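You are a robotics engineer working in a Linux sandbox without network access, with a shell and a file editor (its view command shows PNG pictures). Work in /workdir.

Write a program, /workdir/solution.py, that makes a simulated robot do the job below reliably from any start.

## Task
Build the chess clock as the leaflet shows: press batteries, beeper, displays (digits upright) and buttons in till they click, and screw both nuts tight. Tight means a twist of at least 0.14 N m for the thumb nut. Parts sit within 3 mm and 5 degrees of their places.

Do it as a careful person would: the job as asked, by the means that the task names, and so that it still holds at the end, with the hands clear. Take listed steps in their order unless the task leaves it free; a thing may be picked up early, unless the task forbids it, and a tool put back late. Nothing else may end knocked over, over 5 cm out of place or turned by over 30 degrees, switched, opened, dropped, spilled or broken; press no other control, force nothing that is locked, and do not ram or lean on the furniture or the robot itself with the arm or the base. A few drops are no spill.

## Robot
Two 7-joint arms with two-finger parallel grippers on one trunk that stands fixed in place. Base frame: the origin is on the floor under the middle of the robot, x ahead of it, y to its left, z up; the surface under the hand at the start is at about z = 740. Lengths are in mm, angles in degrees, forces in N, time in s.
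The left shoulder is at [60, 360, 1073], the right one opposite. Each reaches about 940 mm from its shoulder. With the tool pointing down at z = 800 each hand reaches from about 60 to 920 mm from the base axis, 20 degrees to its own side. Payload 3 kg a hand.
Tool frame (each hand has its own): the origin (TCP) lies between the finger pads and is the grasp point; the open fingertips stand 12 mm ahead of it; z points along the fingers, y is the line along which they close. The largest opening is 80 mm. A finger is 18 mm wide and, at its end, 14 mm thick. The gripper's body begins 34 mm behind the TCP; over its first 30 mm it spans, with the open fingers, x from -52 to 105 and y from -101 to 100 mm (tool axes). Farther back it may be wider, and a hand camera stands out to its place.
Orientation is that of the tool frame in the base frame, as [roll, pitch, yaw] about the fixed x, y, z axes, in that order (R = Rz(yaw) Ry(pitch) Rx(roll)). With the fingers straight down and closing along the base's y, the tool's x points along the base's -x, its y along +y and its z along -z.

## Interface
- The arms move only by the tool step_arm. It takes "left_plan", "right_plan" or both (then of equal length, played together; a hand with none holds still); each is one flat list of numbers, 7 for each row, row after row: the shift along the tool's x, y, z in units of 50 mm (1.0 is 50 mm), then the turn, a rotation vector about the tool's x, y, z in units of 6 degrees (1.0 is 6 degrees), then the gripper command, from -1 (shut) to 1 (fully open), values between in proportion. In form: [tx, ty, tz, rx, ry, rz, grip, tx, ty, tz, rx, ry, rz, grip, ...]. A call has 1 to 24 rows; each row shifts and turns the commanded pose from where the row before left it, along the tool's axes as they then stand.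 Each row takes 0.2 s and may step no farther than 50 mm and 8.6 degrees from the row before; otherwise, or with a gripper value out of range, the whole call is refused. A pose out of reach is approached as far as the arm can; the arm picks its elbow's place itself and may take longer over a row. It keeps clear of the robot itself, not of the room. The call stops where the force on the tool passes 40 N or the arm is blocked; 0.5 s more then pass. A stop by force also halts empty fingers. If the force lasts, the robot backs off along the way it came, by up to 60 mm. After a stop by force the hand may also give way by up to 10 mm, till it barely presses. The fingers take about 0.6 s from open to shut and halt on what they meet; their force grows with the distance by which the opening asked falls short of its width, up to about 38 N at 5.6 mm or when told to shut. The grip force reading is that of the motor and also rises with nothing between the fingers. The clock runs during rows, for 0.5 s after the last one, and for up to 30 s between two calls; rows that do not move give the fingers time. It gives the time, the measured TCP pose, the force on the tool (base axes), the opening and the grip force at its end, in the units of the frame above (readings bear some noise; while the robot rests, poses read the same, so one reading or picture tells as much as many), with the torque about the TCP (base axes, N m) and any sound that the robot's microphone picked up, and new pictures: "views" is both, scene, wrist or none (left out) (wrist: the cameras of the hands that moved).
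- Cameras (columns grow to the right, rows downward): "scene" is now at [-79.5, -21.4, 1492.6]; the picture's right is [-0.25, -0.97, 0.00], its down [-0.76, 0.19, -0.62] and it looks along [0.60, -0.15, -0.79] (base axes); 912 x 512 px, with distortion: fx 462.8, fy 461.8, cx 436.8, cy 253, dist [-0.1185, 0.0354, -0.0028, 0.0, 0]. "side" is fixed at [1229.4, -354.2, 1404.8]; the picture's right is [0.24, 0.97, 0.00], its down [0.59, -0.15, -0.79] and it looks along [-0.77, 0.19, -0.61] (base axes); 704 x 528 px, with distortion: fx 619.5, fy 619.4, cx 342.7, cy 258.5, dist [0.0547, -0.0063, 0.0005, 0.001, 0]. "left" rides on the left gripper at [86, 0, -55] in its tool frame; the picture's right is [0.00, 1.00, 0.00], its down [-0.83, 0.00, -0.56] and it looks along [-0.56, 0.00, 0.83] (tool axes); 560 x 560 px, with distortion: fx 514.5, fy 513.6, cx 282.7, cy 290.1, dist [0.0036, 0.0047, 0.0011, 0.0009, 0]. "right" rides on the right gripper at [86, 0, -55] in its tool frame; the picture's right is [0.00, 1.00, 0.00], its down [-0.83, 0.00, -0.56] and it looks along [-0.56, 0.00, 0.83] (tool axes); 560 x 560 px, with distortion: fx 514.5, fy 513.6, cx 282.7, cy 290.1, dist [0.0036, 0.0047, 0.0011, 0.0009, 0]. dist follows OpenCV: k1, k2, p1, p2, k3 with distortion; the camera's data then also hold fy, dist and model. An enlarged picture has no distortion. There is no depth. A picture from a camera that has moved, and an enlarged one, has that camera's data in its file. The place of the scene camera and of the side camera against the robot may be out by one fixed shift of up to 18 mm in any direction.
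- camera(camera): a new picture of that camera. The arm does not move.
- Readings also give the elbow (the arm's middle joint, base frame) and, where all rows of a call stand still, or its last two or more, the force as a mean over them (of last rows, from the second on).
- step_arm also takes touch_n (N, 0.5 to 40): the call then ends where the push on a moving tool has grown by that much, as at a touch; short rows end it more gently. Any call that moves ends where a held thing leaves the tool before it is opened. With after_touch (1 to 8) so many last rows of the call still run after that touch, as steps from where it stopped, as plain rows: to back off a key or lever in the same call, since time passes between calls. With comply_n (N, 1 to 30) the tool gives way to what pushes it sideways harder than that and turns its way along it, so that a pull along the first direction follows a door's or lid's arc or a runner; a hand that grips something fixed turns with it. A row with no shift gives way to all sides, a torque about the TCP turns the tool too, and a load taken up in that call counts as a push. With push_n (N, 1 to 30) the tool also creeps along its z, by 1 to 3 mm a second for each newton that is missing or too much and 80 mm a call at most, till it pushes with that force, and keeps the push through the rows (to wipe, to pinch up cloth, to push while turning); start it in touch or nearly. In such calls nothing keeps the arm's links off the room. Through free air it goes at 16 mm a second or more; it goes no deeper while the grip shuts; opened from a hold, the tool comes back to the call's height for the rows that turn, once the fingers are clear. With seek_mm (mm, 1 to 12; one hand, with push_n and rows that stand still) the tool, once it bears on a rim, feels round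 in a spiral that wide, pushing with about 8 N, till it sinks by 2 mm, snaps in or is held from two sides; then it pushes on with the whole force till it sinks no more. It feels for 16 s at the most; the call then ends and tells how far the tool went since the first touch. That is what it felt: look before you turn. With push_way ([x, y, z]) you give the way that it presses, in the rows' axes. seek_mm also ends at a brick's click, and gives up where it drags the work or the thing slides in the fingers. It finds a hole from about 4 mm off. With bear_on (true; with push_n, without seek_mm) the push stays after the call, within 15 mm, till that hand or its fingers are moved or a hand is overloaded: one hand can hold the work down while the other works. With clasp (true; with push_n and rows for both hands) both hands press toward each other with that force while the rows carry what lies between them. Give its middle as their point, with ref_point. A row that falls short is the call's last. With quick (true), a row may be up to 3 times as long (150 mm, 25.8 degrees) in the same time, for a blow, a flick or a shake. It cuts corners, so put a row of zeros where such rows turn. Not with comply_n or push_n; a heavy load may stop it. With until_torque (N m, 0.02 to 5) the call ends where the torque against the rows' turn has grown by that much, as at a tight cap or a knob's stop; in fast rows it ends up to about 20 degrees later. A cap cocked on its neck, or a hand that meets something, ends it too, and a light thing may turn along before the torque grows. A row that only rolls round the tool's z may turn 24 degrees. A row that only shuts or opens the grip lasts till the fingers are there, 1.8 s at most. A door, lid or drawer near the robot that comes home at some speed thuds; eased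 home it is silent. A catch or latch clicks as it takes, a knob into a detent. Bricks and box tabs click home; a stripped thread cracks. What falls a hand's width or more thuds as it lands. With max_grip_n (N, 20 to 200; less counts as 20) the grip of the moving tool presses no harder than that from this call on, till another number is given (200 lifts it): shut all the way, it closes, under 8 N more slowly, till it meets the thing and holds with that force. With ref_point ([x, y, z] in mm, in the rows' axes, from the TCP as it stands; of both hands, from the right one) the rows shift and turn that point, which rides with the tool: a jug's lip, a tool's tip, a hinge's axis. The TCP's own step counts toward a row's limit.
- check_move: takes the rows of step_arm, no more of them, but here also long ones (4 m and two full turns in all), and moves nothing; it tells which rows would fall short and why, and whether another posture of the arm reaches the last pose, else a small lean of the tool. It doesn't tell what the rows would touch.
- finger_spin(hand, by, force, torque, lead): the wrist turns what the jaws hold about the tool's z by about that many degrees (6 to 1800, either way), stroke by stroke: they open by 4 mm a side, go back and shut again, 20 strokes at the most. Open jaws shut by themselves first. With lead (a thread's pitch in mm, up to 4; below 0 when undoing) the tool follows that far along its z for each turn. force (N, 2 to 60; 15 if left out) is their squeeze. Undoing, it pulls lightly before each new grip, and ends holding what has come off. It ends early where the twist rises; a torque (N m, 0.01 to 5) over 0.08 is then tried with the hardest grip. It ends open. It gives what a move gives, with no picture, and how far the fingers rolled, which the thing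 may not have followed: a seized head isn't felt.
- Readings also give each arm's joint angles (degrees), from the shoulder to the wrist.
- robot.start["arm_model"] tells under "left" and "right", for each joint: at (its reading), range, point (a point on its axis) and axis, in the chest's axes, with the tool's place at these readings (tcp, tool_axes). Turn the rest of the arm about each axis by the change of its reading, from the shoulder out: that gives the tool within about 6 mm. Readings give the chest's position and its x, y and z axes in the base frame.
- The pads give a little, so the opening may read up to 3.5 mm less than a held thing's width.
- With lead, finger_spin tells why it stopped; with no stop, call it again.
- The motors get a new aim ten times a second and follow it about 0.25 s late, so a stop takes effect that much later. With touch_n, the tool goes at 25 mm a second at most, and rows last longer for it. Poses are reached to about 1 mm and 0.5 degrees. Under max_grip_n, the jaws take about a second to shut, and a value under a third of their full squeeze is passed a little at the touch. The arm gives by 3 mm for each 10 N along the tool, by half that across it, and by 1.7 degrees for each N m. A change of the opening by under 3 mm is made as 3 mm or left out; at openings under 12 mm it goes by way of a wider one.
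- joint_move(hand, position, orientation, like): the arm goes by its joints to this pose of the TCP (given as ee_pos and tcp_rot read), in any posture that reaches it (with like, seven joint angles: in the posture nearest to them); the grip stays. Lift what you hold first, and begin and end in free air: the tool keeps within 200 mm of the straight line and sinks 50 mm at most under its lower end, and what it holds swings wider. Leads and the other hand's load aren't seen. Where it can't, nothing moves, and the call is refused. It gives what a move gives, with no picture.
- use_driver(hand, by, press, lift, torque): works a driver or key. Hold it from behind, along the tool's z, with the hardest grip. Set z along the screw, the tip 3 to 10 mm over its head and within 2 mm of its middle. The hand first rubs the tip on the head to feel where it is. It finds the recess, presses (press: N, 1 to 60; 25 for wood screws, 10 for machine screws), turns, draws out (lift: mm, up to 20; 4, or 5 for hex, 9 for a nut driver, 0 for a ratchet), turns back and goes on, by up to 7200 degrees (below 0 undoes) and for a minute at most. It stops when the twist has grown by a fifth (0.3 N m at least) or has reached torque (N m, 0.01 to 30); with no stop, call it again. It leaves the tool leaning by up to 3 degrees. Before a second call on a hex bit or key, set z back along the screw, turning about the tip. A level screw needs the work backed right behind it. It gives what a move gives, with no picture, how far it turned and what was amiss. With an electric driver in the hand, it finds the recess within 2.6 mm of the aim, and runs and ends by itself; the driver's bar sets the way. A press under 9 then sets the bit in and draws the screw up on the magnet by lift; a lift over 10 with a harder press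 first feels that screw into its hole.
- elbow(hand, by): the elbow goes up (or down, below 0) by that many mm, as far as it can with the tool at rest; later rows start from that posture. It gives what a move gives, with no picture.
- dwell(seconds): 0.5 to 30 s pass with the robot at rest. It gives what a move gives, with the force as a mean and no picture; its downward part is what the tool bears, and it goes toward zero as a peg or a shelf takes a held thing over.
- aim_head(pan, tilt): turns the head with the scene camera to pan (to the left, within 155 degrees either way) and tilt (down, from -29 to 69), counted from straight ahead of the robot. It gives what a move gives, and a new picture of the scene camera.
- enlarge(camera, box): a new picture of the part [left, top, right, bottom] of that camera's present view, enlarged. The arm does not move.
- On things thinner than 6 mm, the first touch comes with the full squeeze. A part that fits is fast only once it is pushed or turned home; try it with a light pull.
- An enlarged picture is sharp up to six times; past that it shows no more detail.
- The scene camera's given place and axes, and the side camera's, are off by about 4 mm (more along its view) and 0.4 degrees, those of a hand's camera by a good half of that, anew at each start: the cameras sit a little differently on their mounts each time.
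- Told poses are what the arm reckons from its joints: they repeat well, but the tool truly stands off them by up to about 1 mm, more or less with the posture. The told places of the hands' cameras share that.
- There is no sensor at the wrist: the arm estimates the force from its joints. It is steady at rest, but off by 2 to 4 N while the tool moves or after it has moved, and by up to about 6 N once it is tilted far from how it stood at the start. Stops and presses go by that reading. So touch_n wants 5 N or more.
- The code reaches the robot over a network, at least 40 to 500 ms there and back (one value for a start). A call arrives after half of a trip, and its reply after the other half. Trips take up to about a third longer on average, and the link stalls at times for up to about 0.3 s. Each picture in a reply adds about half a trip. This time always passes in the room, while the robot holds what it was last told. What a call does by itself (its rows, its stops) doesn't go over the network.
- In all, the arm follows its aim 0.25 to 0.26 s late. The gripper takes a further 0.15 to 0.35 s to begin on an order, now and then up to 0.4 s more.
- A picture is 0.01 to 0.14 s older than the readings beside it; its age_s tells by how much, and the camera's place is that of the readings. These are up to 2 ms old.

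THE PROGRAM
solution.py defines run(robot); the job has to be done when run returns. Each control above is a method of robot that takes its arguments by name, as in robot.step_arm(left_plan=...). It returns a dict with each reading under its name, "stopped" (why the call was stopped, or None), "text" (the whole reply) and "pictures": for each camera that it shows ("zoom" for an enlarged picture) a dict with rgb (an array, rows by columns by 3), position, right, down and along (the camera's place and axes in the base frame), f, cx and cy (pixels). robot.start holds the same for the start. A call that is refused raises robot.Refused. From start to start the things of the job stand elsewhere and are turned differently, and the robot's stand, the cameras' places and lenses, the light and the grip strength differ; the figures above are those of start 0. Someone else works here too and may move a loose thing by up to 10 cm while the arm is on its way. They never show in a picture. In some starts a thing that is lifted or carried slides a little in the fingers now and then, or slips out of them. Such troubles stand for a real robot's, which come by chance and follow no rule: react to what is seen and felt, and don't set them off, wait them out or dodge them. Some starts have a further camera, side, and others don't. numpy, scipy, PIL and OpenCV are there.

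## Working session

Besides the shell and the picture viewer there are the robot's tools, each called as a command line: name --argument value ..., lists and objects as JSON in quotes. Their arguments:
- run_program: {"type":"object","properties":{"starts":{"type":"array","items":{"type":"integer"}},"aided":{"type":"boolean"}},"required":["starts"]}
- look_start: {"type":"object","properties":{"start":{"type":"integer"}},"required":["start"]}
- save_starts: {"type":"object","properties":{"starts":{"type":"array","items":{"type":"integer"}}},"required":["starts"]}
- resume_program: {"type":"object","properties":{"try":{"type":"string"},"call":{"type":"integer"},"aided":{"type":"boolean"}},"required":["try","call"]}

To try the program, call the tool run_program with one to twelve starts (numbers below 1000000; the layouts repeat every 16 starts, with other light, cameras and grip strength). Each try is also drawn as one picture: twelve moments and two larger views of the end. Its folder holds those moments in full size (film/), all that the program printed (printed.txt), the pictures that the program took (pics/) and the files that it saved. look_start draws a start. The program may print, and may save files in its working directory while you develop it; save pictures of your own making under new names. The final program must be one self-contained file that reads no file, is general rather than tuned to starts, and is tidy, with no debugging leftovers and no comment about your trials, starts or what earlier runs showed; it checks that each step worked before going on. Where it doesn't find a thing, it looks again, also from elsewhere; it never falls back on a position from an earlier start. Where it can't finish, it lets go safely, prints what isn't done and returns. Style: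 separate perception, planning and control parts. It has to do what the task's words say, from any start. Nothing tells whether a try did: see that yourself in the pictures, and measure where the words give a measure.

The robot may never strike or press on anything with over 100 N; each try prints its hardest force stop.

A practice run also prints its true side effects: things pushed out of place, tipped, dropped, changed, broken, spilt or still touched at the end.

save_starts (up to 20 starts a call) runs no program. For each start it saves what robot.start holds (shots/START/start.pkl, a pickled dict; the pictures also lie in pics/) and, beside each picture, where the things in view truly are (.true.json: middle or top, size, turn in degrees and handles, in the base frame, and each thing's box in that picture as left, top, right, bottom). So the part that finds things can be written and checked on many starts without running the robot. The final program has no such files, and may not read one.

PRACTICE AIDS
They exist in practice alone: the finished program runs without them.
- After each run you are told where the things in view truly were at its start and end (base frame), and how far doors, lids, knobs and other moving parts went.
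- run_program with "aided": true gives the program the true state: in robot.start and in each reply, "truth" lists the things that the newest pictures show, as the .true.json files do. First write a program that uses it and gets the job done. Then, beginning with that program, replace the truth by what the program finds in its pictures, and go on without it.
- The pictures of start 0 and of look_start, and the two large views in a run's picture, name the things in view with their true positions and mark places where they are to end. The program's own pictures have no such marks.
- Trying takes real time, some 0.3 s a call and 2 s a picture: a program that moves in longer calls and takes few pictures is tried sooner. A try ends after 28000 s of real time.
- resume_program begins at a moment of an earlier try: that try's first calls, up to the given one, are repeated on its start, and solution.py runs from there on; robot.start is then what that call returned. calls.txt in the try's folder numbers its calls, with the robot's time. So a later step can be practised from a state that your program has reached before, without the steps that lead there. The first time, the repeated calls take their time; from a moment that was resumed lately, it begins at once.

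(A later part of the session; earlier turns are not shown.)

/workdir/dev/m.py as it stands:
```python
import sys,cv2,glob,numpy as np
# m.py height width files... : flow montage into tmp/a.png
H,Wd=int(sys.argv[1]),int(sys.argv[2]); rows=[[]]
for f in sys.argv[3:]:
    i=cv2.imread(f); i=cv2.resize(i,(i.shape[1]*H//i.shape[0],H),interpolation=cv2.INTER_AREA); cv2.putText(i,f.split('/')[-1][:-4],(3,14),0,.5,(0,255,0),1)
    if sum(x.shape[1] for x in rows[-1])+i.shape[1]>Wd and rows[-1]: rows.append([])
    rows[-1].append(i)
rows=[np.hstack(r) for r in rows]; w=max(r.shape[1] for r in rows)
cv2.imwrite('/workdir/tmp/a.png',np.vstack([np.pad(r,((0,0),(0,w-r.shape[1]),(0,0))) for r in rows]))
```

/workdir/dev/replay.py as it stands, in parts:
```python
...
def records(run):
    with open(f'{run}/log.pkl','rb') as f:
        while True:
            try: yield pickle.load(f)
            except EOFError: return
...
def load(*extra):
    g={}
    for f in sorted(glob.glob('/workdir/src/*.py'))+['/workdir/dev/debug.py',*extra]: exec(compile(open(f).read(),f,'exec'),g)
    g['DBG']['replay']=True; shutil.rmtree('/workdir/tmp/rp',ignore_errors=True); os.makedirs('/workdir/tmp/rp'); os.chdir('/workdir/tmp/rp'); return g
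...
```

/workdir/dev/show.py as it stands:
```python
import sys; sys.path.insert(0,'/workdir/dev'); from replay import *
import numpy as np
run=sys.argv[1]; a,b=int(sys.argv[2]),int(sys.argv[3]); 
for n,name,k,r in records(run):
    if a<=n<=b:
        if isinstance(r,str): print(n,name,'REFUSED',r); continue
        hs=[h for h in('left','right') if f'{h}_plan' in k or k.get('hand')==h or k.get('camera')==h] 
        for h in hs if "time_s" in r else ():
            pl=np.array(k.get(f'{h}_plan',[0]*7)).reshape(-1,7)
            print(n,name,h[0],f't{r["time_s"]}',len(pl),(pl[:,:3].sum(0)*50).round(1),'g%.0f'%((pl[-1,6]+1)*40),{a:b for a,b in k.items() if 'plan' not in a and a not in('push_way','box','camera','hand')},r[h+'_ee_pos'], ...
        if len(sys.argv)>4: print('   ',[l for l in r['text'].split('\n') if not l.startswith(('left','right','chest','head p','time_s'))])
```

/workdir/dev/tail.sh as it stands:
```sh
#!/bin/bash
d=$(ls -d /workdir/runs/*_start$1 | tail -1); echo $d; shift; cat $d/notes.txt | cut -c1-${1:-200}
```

```bash
cd /workdir && dev/tail.sh 5 210 | sed -n '/== cover/,$p' | grep -v "measured clock" | head -70
```

```text
[86] == cover
[86]  pick cover right 2 [728.0, -317.7, 754.7]
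[93]  measured cover [726.6, -316.4, 754.1] tilt0.0 d [-0.2, 0.2, -0.0] sup [0.87, 0.8]
[96]  close [0.4, -0.5, -0.2, 0.1, 0.0, -0.0] sup0.86
[101]  grip right cover 23.4 at [0.1, 34.0, 29.0] err [-0.2, -0.2, 0.0, -0.1, 0.1, -0.1]
[105]  held cover [-1.4, -0.7, 0.0, -0.1, 0.1, -0.1] sup0.80 
[108]  held cover [-1.4, -0.7, 0.0, -0.1, 0.1, -0.1] sup0.79 
[109]  frame [0.0, 0.0, 0.0, 0.0, 0.0, 0.0]
[113]   feel 6 True [0.2, 0.3, 9.2] F [0.6, -0.3, -0.8] w 23.4
[115]   feel 6 True [0.6, 0.6, -0.3] F [0.1, -1.0, -0.1] w 23.4
[121]  seat cover [-0.0, -0.0, -0.0, -0.0, 0.1, -0.0] sup0.79
[121] == left nut
[121]  pick nut right 2 [681.0, -489.4, 747.0]
[128]  measured nut [679.4, -487.0, 746.7] tilt0.0 d [0.1, 0.1, -0.3] sup [0.73, 0.74]
[131]  close [-0.2, -0.2, 0.0, 0.0, -0.0, -0.0] sup0.85
[136]  grip right nut 19.1 at [-0.7, 0.0, 17.9] err [0.7, -0.0, 0.6, 0.1, 0.0, 0.4]
[140]  held nut [-1.0, -0.6, -0.3, -0.1, -0.2, -0.0] sup0.76 
[143]  held nut [-1.1, -0.6, -0.3, -0.1, -0.2, -0.0] sup0.79 
[144]  frame [0.0, 0.0, 0.0, 0.0, 0.0, 0.0]
[148]   feel 6 True [0.7, -0.1, 7.9] F [-0.2, 0.1, 0.9] w 19.1
[150]   feel 6 True [0.9, 0.2, 7.9] F [-0.4, -0.8, -0.2] w 19.1
[152]   feel 6 True [-1.2, -0.3, 4.4] F [0.4, -0.2, 0.3] w 19.1
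[153]     ['fingers rolled: 1080.0', 'strokes: 7']
[154]     ['fingers rolled: 900.0', 'strokes: 6']
[155]    ! finger_spin  the twist at the wrist rose to the torque asked for
[155]     ['fingers rolled: 372.0', 'strokes: 7', 'stopped: the twist at the wrist rose to the torque asked for']
[160]  seat left nut [-0.4, -0.2, 0.2, -0.1, 0.1, 0.0] sup0.77
[160] == right nut
[160]  pick nut right 5 [444.6, -300.2, 747.0]
[167]  measured nut [444.8, -299.4, 747.7] tilt0.0 d [-0.1, 0.1, 0.7] sup [0.76, 0.75]
[170]  close [-0.2, -0.3, -0.1, 0.0, -0.0, 0.0] sup0.75
[175]  grip right nut 18.7 at [0.4, 0.0, 18.3] err [-0.5, -0.2, 0.2, -0.1, 0.1, 0.2]
[179]  held nut [-0.2, -0.7, 0.2, -0.0, -0.2, -0.0] sup0.78 
[182]  held nut [-0.2, -0.7, 0.2, -0.0, -0.2, -0.0] sup0.79 
[183]  frame [0.0, 0.0, 0.0, 0.0, 0.0, 0.0]
[187]   feel 6 True [-0.4, -0.1, 4.7] F [0.6, -0.4, 0.3] w 18.7
[188]     ['fingers rolled: 1080.0', 'strokes: 7']
[189]     ['fingers rolled: 900.0', 'strokes: 6']
[190]    ! finger_spin  the twist at the wrist rose to the torque asked for
[190]     ['fingers rolled: 261.0', 'strokes: 5', 'stopped: the twist at the wrist rose to the torque asked for']
[195]  seat right nut [-0.4, 0.6, 0.1, -0.1, -0.3, 0.0] sup0.77
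[195] == white plunger
[195]  pick white plunger right 2 [610.7, -453.9, 758.5]
[202]  measured white plunger [601.9, -447.3, 766.8] tilt0.0 d [-0.3, -0.0, 0.3] sup [0.86, 0.9]
[205]  close [0.1, -0.1, -0.1, 0.0, -0.1, -0.0] sup0.89
[210]  grip right white plunger 20.7 at [0.1, -0.0, 37.7] err [-0.0, 0.1, 0.3, 0.3, -0.1, 0.0]
[214]  held white plunger [-0.1, -0.7, 0.1, -0.2, -0.1, 0.0] sup0.91 
[217]  held white plunger [-0.1, -0.7, 0.1, -0.2, -0.1, 0.0] sup0.89 
[218]  frame [-0.0, 0.0, -0.1, 0.0, 0.1, 0.0]
[222]   feel 6 True [-0.8, 0.2, -0.5] F [-1.2, 0.7, 0.8] w 20.7
[228]  seat white plunger [0.5, 0.1, -0.5, 0.3, -1.0, -0.0] sup0.71
[228] == black plunger
[228]  pick black plunger right 2 [652.3, -442.0, 758.4]
[235]  measured black plunger [651.6, -442.0, 758.8] tilt0.0 d [-0.2, -0.1, 0.4] sup [0.93, 0.89]
[238]  close [0.3, -0.1, -0.3, 0.0, -0.0, 0.0] sup0.87
[243]  grip right black plunger 20.7 at [0.5, 0.0, 38.2] err [-0.4, -0.0, -0.2, -0.2, -0.2, 0.4]
[247]  held black plunger [-1.2, -0.8, 0.0, 0.1, 0.0, -0.0] sup0.75 
Setback: the clock is not where it was.
[250]  swing [64.3, 5.4, -32.2, 138.0, 4.4, 37.5, 118.8] [94.3, 10.0, -61.8, 137.4, 13.7, 38.7, 112.0]
[253]  held black plunger [-1.3, -0.8, 0.1, 0.1, -0.0, -0.0] sup0.77 
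[259]  swing [40.3, -45.6, -54.7, 145.3, -38.5, 70.1, 11.0] [-19.9, -25.3, -0.9, 147.9, -0.4, 57.5, -20.4]
[268] == black plunger
[268]  pick black plunger right 2 [482.4, -100.2, 758.5]
[275]  measured black plunger [482.5, -99.9, 759.2] tilt0.0 d [0.1, -0.1, 0.7] sup [0.87, 0.69]
[278]  close [-0.2, -0.4, -0.4, 0.0, 0.0, 0.0] sup0.77
[283]  grip right black plunger 20.7 at [-0.1, -0.0, 37.9] err [0.4, 0.3, 0.1, 0.0, -0.4, 0.5]
[287]  held black plunger [-1.1, -0.7, -0.0, -0.0, -0.1, 0.0] sup0.77 
Setback: the clock is not where it was.
[290]  swing [69.0, 6.7, -35.9, 136.6, 6.0, 38.3, 118.8] [93.7, 11.2, -60.3, 136.2, 15.2, 39.4, 112.0]
[293]  held black plunger [-1.1, -0.7, 0.0, -0.0, -0.1, 0.0] sup0.77 
```

```bash
cd /workdir && dev/tail.sh 6 170 | sed -n '/== cover/,$p' | grep -v "measured clock" | head -40; python dev/show.py runs/025_start5 152 156; python dev/show.py runs/025_start5 187 191; python dev/m.py 400 1600 runs/025_start5/o0106*.jpg runs/025_start5/o0105_h*.jpg runs/025_start5/o0096*.jpg runs/025_start5/o0140_h*.jpg runs/025_start5/o0247_h*.jpg runs/025_start5/o0228*.jpg $(ls runs/025_start5/pics/*png | tail -40 | head -0); grep -n "^24[6-9] " runs/025_start5/calls.txt
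```

```text
[86] == cover
[86]  pick cover right 2 [650.2, -347.4, 754.4]
[93]  measured cover [649.4, -346.5, 753.9] tilt0.0 d [-0.2, 0.3, -0.2] sup [0.78, 0.75]
[96]  close [0.3, -0.4, -0.1, 0.1, 0.1, -0.1] sup0.86
[101]  grip right cover 23.4 at [-0.2, 34.0, 29.0] err [0.2, -0.3, -0.0, 0.0, 0.1, 0.1]
[105]  held cover [0.3, 0.6, -0.2, 0.0, -0.0, 0.0] sup0.82 
[108]  held cover [0.5, 0.7, -0.1, -0.0, 0.1, -0.1] sup0.81 
[109]  frame [0.0, 0.0, 0.0, 0.0, 0.0, 0.0]
[113]   feel 6 True [-0.4, 0.0, -0.3] F [0.1, 0.3, 1.7] w 23.4
[119]  seat cover [-0.0, 0.0, -0.0, 0.0, 0.0, -0.0] sup0.78
[119] == left nut
[119]  pick nut right 4 [501.0, -349.7, 755.0]
[126]  measured nut [501.3, -349.2, 754.8] tilt0.0 d [0.4, 0.5, -0.2] sup [0.78, 0.85]
[129]  close [-0.3, -0.3, 0.0, 0.0, -0.0, -0.0] sup0.85
[134]  grip right nut 18.6 at [-0.1, 0.0, 18.2] err [0.1, -0.7, 0.3, -0.2, -0.1, -0.0]
[138]  held nut [-0.1, 0.7, -0.1, 0.1, -0.2, 0.0] sup0.77 
[141]  held nut [-0.1, 0.7, -0.1, 0.1, -0.2, 0.0] sup0.83 
[142]  frame [0.0, 0.0, 0.0, 0.0, 0.0, 0.0]
[146]   feel 6 True [0.1, -0.1, 6.5] F [0.6, 1.2, -0.8] w 18.6
[148]   feel 6 True [0.2, 0.1, 5.2] F [1.5, 0.3, -5.1] w 18.6
[149]     ['fingers rolled: 1080.0', 'strokes: 7']
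[150]     ['fingers rolled: 900.0', 'strokes: 6']
[151]    ! finger_spin  the twist at the wrist rose to the torque asked for
[151]     ['fingers rolled: 576.0', 'strokes: 7', 'stopped: the twist at the wrist rose to the torque asked for']
[156]  seat left nut [0.5, -0.5, 0.3, -0.1, -0.3, 0.0] sup0.64
[156] == right nut
[156]  pick nut left 7 [382.0, -355.7, 747.0]
Setback: the left arm fell short of its aim.
[169] == right nut
[169]  pick nut left 7 [382.0, -355.7, 747.0]
Setback: the left arm fell short of its aim.
[180] == right nut
[180]  pick nut left 7 [382.0, -355.7, 747.0]
Setback: the left arm fell short of its aim.
Traceback (most recent call last):
  File "solution.py", line 2425, in g
    try: f(robot)
         ~^^^^^^^
  File "solution.py", line 2452, in run
    if slot not in job.world.seated: job.persist(job.install,slot)
152 step_arm r t247.9 11 [-0.1  0.  13.1] g0 {'touch_n': 6} [550.8, -23.7, 803.0] [-179.9, -0.3, -102.6] F [0.4, -0.2, 0.3] T [0.04, -0.04, 0.02] w 19.1  stopped in row 6 (right hand): the force on the tool changed by as muc
153 finger_spin r t310.8 1 [0 0 0] g40 {'by': 1080, 'force': 15, 'torque': 0.2, 'lead': 1.0} [551.2, -24.2, 801.6] [-179.7, 0.3, 76.7] F [-0.4, -0.3, -0.2] T [0.1, -0.05, 0.12] w 31.2  
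154 finger_spin r t370.9 1 [0 0 0] g40 {'by': 1080, 'force': 15, 'torque': 0.2, 'lead': 1.0} [551.7, -24.7, 800.7] [-179.4, 0.1, 76.3] F [0.1, -0.7, -0.4] T [0.0, 0.12, -0.08] w 30.8  
155 finger_spin r t429.1 1 [0 0 0] g40 {'by': 1080, 'force': 15, 'torque': 0.2, 'lead': 1.0} [552.5, -25.4, 799.5] [-180.0, -0.4, 176.2] F [-0.2, -0.6, 0.6] T [-0.07, 0.01, -0.04] w 30.0  the twist at the wrist rose to the torque asked for
156 step_arm r t431.0 5 [  0.2  -0.  -25. ] g30 {} [552.5, -25.0, 824.8] [-180.0, -0.4, 176.2] F [-0.1, 0.0, -1.1] T [0.02, 0.01, -0.14] w 30.0  
187 step_arm r t472.6 12 [-0.1  0.  14. ] g0 {'touch_n': 6} [557.1, -170.9, 804.3] [180.0, -0.4, -118.3] F [0.6, -0.4, 0.3] T [-0.08, 0.06, 0.13] w 18.7  stopped in row 6 (right hand): the force on the tool changed by as muc
188 finger_spin r t534.4 1 [0 0 0] g40 {'by': 1080, 'force': 15, 'torque': 0.2, 'lead': 1.0} [556.1, -173.7, 802.4] [-179.2, -0.5, 61.3] F [-0.8, -0.6, -0.4] T [0.06, 0.16, -0.01] w 30.0  
189 finger_spin r t594.2 1 [0 0 0] g40 {'by': 1080, 'force': 15, 'torque': 0.2, 'lead': 1.0} [554.5, -175.6, 801.2] [-179.7, -1.0, 60.4] F [-0.2, -0.4, -0.1] T [0.17, -0.07, -0.14] w 30.8  
190 finger_spin r t638.8 1 [0 0 0] g40 {'by': 1080, 'force': 15, 'torque': 0.2, 'lead': 1.0} [553.8, -176.6, 801.5] [179.9, 0.2, -141.0] F [-1.1, 0.5, 0.2] T [-0.14, -0.18, 0.06] w 30.4  the twist at the wrist rose to the torque asked for
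191 step_arm r t640.5 5 [ -0.1   0.  -25. ] g30 {} [554.3, -176.9, 826.2] [179.8, 0.2, -141.0] F [-0.2, -0.5, -0.6] T [0.05, 0.05, 0.07] w 30.4  
246:246 721.1 s step_arm
247:247 721.4 s enlarge
248:248 722.0 s camera
249:249 727.5 s step_arm
```

View /workdir/tmp/a.png

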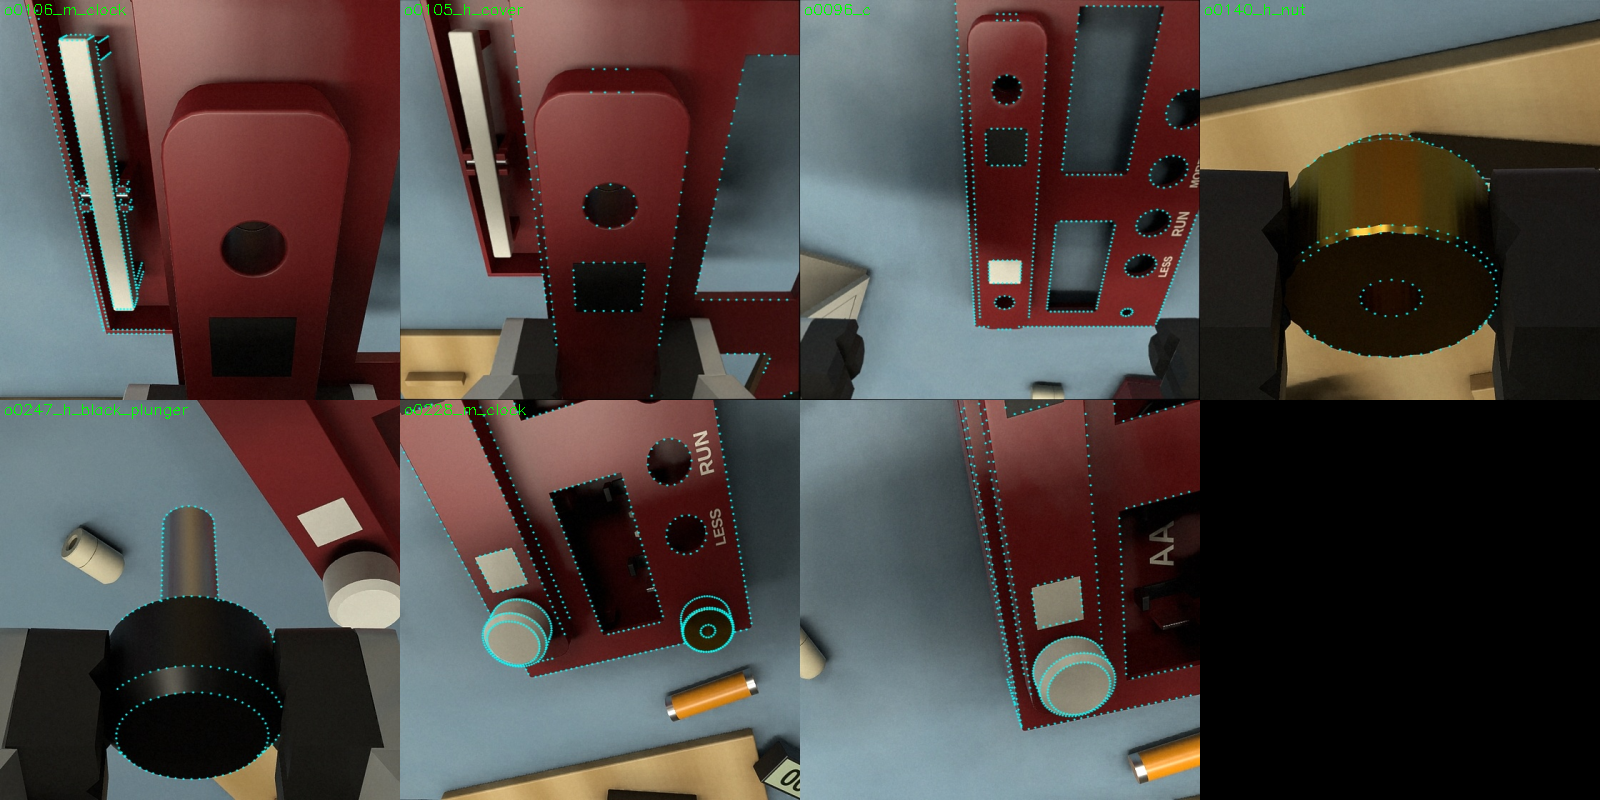

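```bash
cd /workdir && python - <<'E'
import sys; sys.path.insert(0,'dev'); from replay import *
import numpy as np
L=list(records('runs/025_start5'))
for n,name,k,r in L[136:162]:
    if isinstance(r,dict): print(n,name,r.get('right_wrist_torque'),r.get('right_contact_force'),r.get('right_joint angles',[0])[-1])
print(L[155][3]['text']); print([t for t in L[158][3].get('truth',[])][:3] or L[160][3].keys()); print([t for t in L[160][3]['truth'] if 'nut' in str(t)])
T=np.array([r['right_wrist_torque'] for n,name,k,r in L[:130] if isinstance(r,dict) and 'right_wrist_torque' in r]); print(T.mean(0),T.std(0),T[3:22].std(0))
E
```

```text
136 step_arm [-0.02, -0.01, 0.16] [-0.5, -0.5, 1.0] -79.6
137 step_arm [0.08, 0.05, -0.04] [0.4, 0.1, -1.1] -79.9
138 step_arm [0.13, 0.0, 0.15] [0.4, -0.2, -1.2] -39.1
139 step_arm [-0.09, 0.01, -0.04] [-0.2, -0.2, -0.8] -39.1
140 enlarge None None 0
141 camera None None 0
142 step_arm [0.12, -0.09, 0.14] [-0.7, -0.6, 0.0] -32.0
143 enlarge None None 0
144 camera None None 0
145 step_arm [0.01, -0.06, 0.08] [-0.3, 0.0, 0.5] -31.9
146 step_arm [-0.02, 0.07, -0.03] [-0.2, -0.1, 0.8] -31.6
147 step_arm [0.12, -0.06, 0.11] [-0.4, -0.4, 1.6] -31.4
148 step_arm [-0.13, 0.06, 0.05] [-0.2, 0.1, 0.9] -31.4
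149 step_arm [0.13, 0.05, 0.1] [-0.2, -0.9, -0.5] -31.4
150 step_arm [0.23, 0.04, 0.07] [-0.4, -0.8, -0.2] -31.4
151 step_arm [-0.05, 0.07, -0.01] [-0.3, -0.4, -0.9] -31.4
152 step_arm [0.04, -0.04, 0.02] [0.4, -0.2, 0.3] -31.1
153 finger_spin [0.1, -0.05, 0.12] [-0.4, -0.3, -0.2] 118.8
154 finger_spin [0.0, 0.12, -0.08] [0.1, -0.7, -0.4] 118.9
155 finger_spin [-0.07, 0.01, -0.04] [-0.2, -0.6, 0.6] 35.3
156 step_arm [0.02, 0.01, -0.14] [-0.1, 0.0, -1.1] 35.6
157 step_arm [0.04, 0.05, 0.11] [-0.3, -1.0, -1.0] 40.1
158 enlarge None None 0
159 step_arm [-0.01, -0.05, 0.07] [-0.4, 1.2, -0.1] 31.9
160 camera None None 0
161 step_arm [-0.03, -0.06, 0.0] [0.0, 0.4, -0.4] 12.2
time_s: 429.1
left_ee_pos: [429.3, 500.0, 999.4]
left_tcp_rot: [180.0, 0.1, -179.9]
left_contact_force: [0.9, -1.8, 0.3]
left_mean force: [0.95, -1.76, 0.34]
left_wrist_torque: [0.09, 0.01, -0.14]
left_grip_width: 80.0
left_grasp_force: 0.0
left_joint angles: [-9.3, -21.5, -11.7, 152.3, -5.5, 48.9, -16.5]
left_elbow: [17.2, 370.0, 1397.0]
right_ee_pos: [552.5, -25.4, 799.5]
right_tcp_rot: [-180.0, -0.4, 176.2]
right_contact_force: [-0.2, -0.6, 0.6]
right_mean force: [-0.28, -0.44, 0.59]
right_wrist_torque: [-0.07, 0.01, -0.04]
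right_grip_width: 30.0
right_grasp_force: 0.0
right_joint angles: [37.4, 32.8, -3.1, 116.3, 3.7, 31.3, 35.3]
right_elbow: [253.9, -217.0, 1294.1]
chest position: [-0.1, -0.1, 1073.0]
chest axes: [[1.0, 0.0, 0.0], [0.0, 1.0, 0.0], [0.0, 0.0, 1.0]]
head pan, tilt: [-6.1, 46.9]
fingers rolled: 372.0
strokes: 7
stopped: the twist at the wrist rose to the torque asked for
[{'name': 'clock case', 'centre': [587.0, -97.0, 764.0], 'size': [170.0, 100.0, 49.0], 'yaw': -88.0, 'tilt': 0, 'foot_top_z': [740.0, 789.0]}, {'name': 'circuit board', 'centre': [750.0, 259.0, 759.0], 'size': [160.0, 60.0, 14.0], 'yaw': 14.0, 'tilt': 9, 'foot_top_z': [740.0, 778.0]}, {'name': 'rocker bar', 'centre': [621.0, -96.0, 770.0], 'size': [120.0, 20.0, 10.0], 'yaw': -88.0, 'tilt': 1, 'foot_top_z': [764.0, 776.0]}]
[{'name': 'thumb nut', 'centre': [444.0, -299.0, 747.0], 'size': [20.0, 20.0, 14.0], 'yaw': 174.0, 'tilt': 0, 'foot_top_z': [740.0, 754.0]}]
[0.00988636 0.00761364 0.00284091] [0.08071406 0.09496404 0.08698157] [0.0567592  0.11043355 0.07521714]
```

```bash
cd /workdir && ls shots; python dev/m.py 225 1604 $(for s in 0 1 2 3 4 5 6 7 8 9 10 11 12 13 14 15; do ls shots/$s/pics/*scene.png | head -1; done); python - <<'E'
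import pickle,glob,numpy as np
for f in sorted(glob.glob('/workdir/runs/0[12]*/s*_begun.pkl'))[-6:]:
    o=pickle.load(open(f,'rb'))['outline']; print(f[14:26],o.min(0).round(),o.max(0).round())
E
```

```text
0
1
10
11
12
13
14
15
2
3
4
5
6
7
8
9
016_start4/s [ 405. -679.] [1119.  620.]
021_start4/s [ 405. -680.] [1118.  620.]
024_start4/s [ 405. -679.] [1119.  620.]
024_start5/s [ 408. -731.] [1126.  574.]
025_start5/s [ 408. -730.] [1123.  573.]
025_start6/s [ 353. -777.] [1072.  525.]
```

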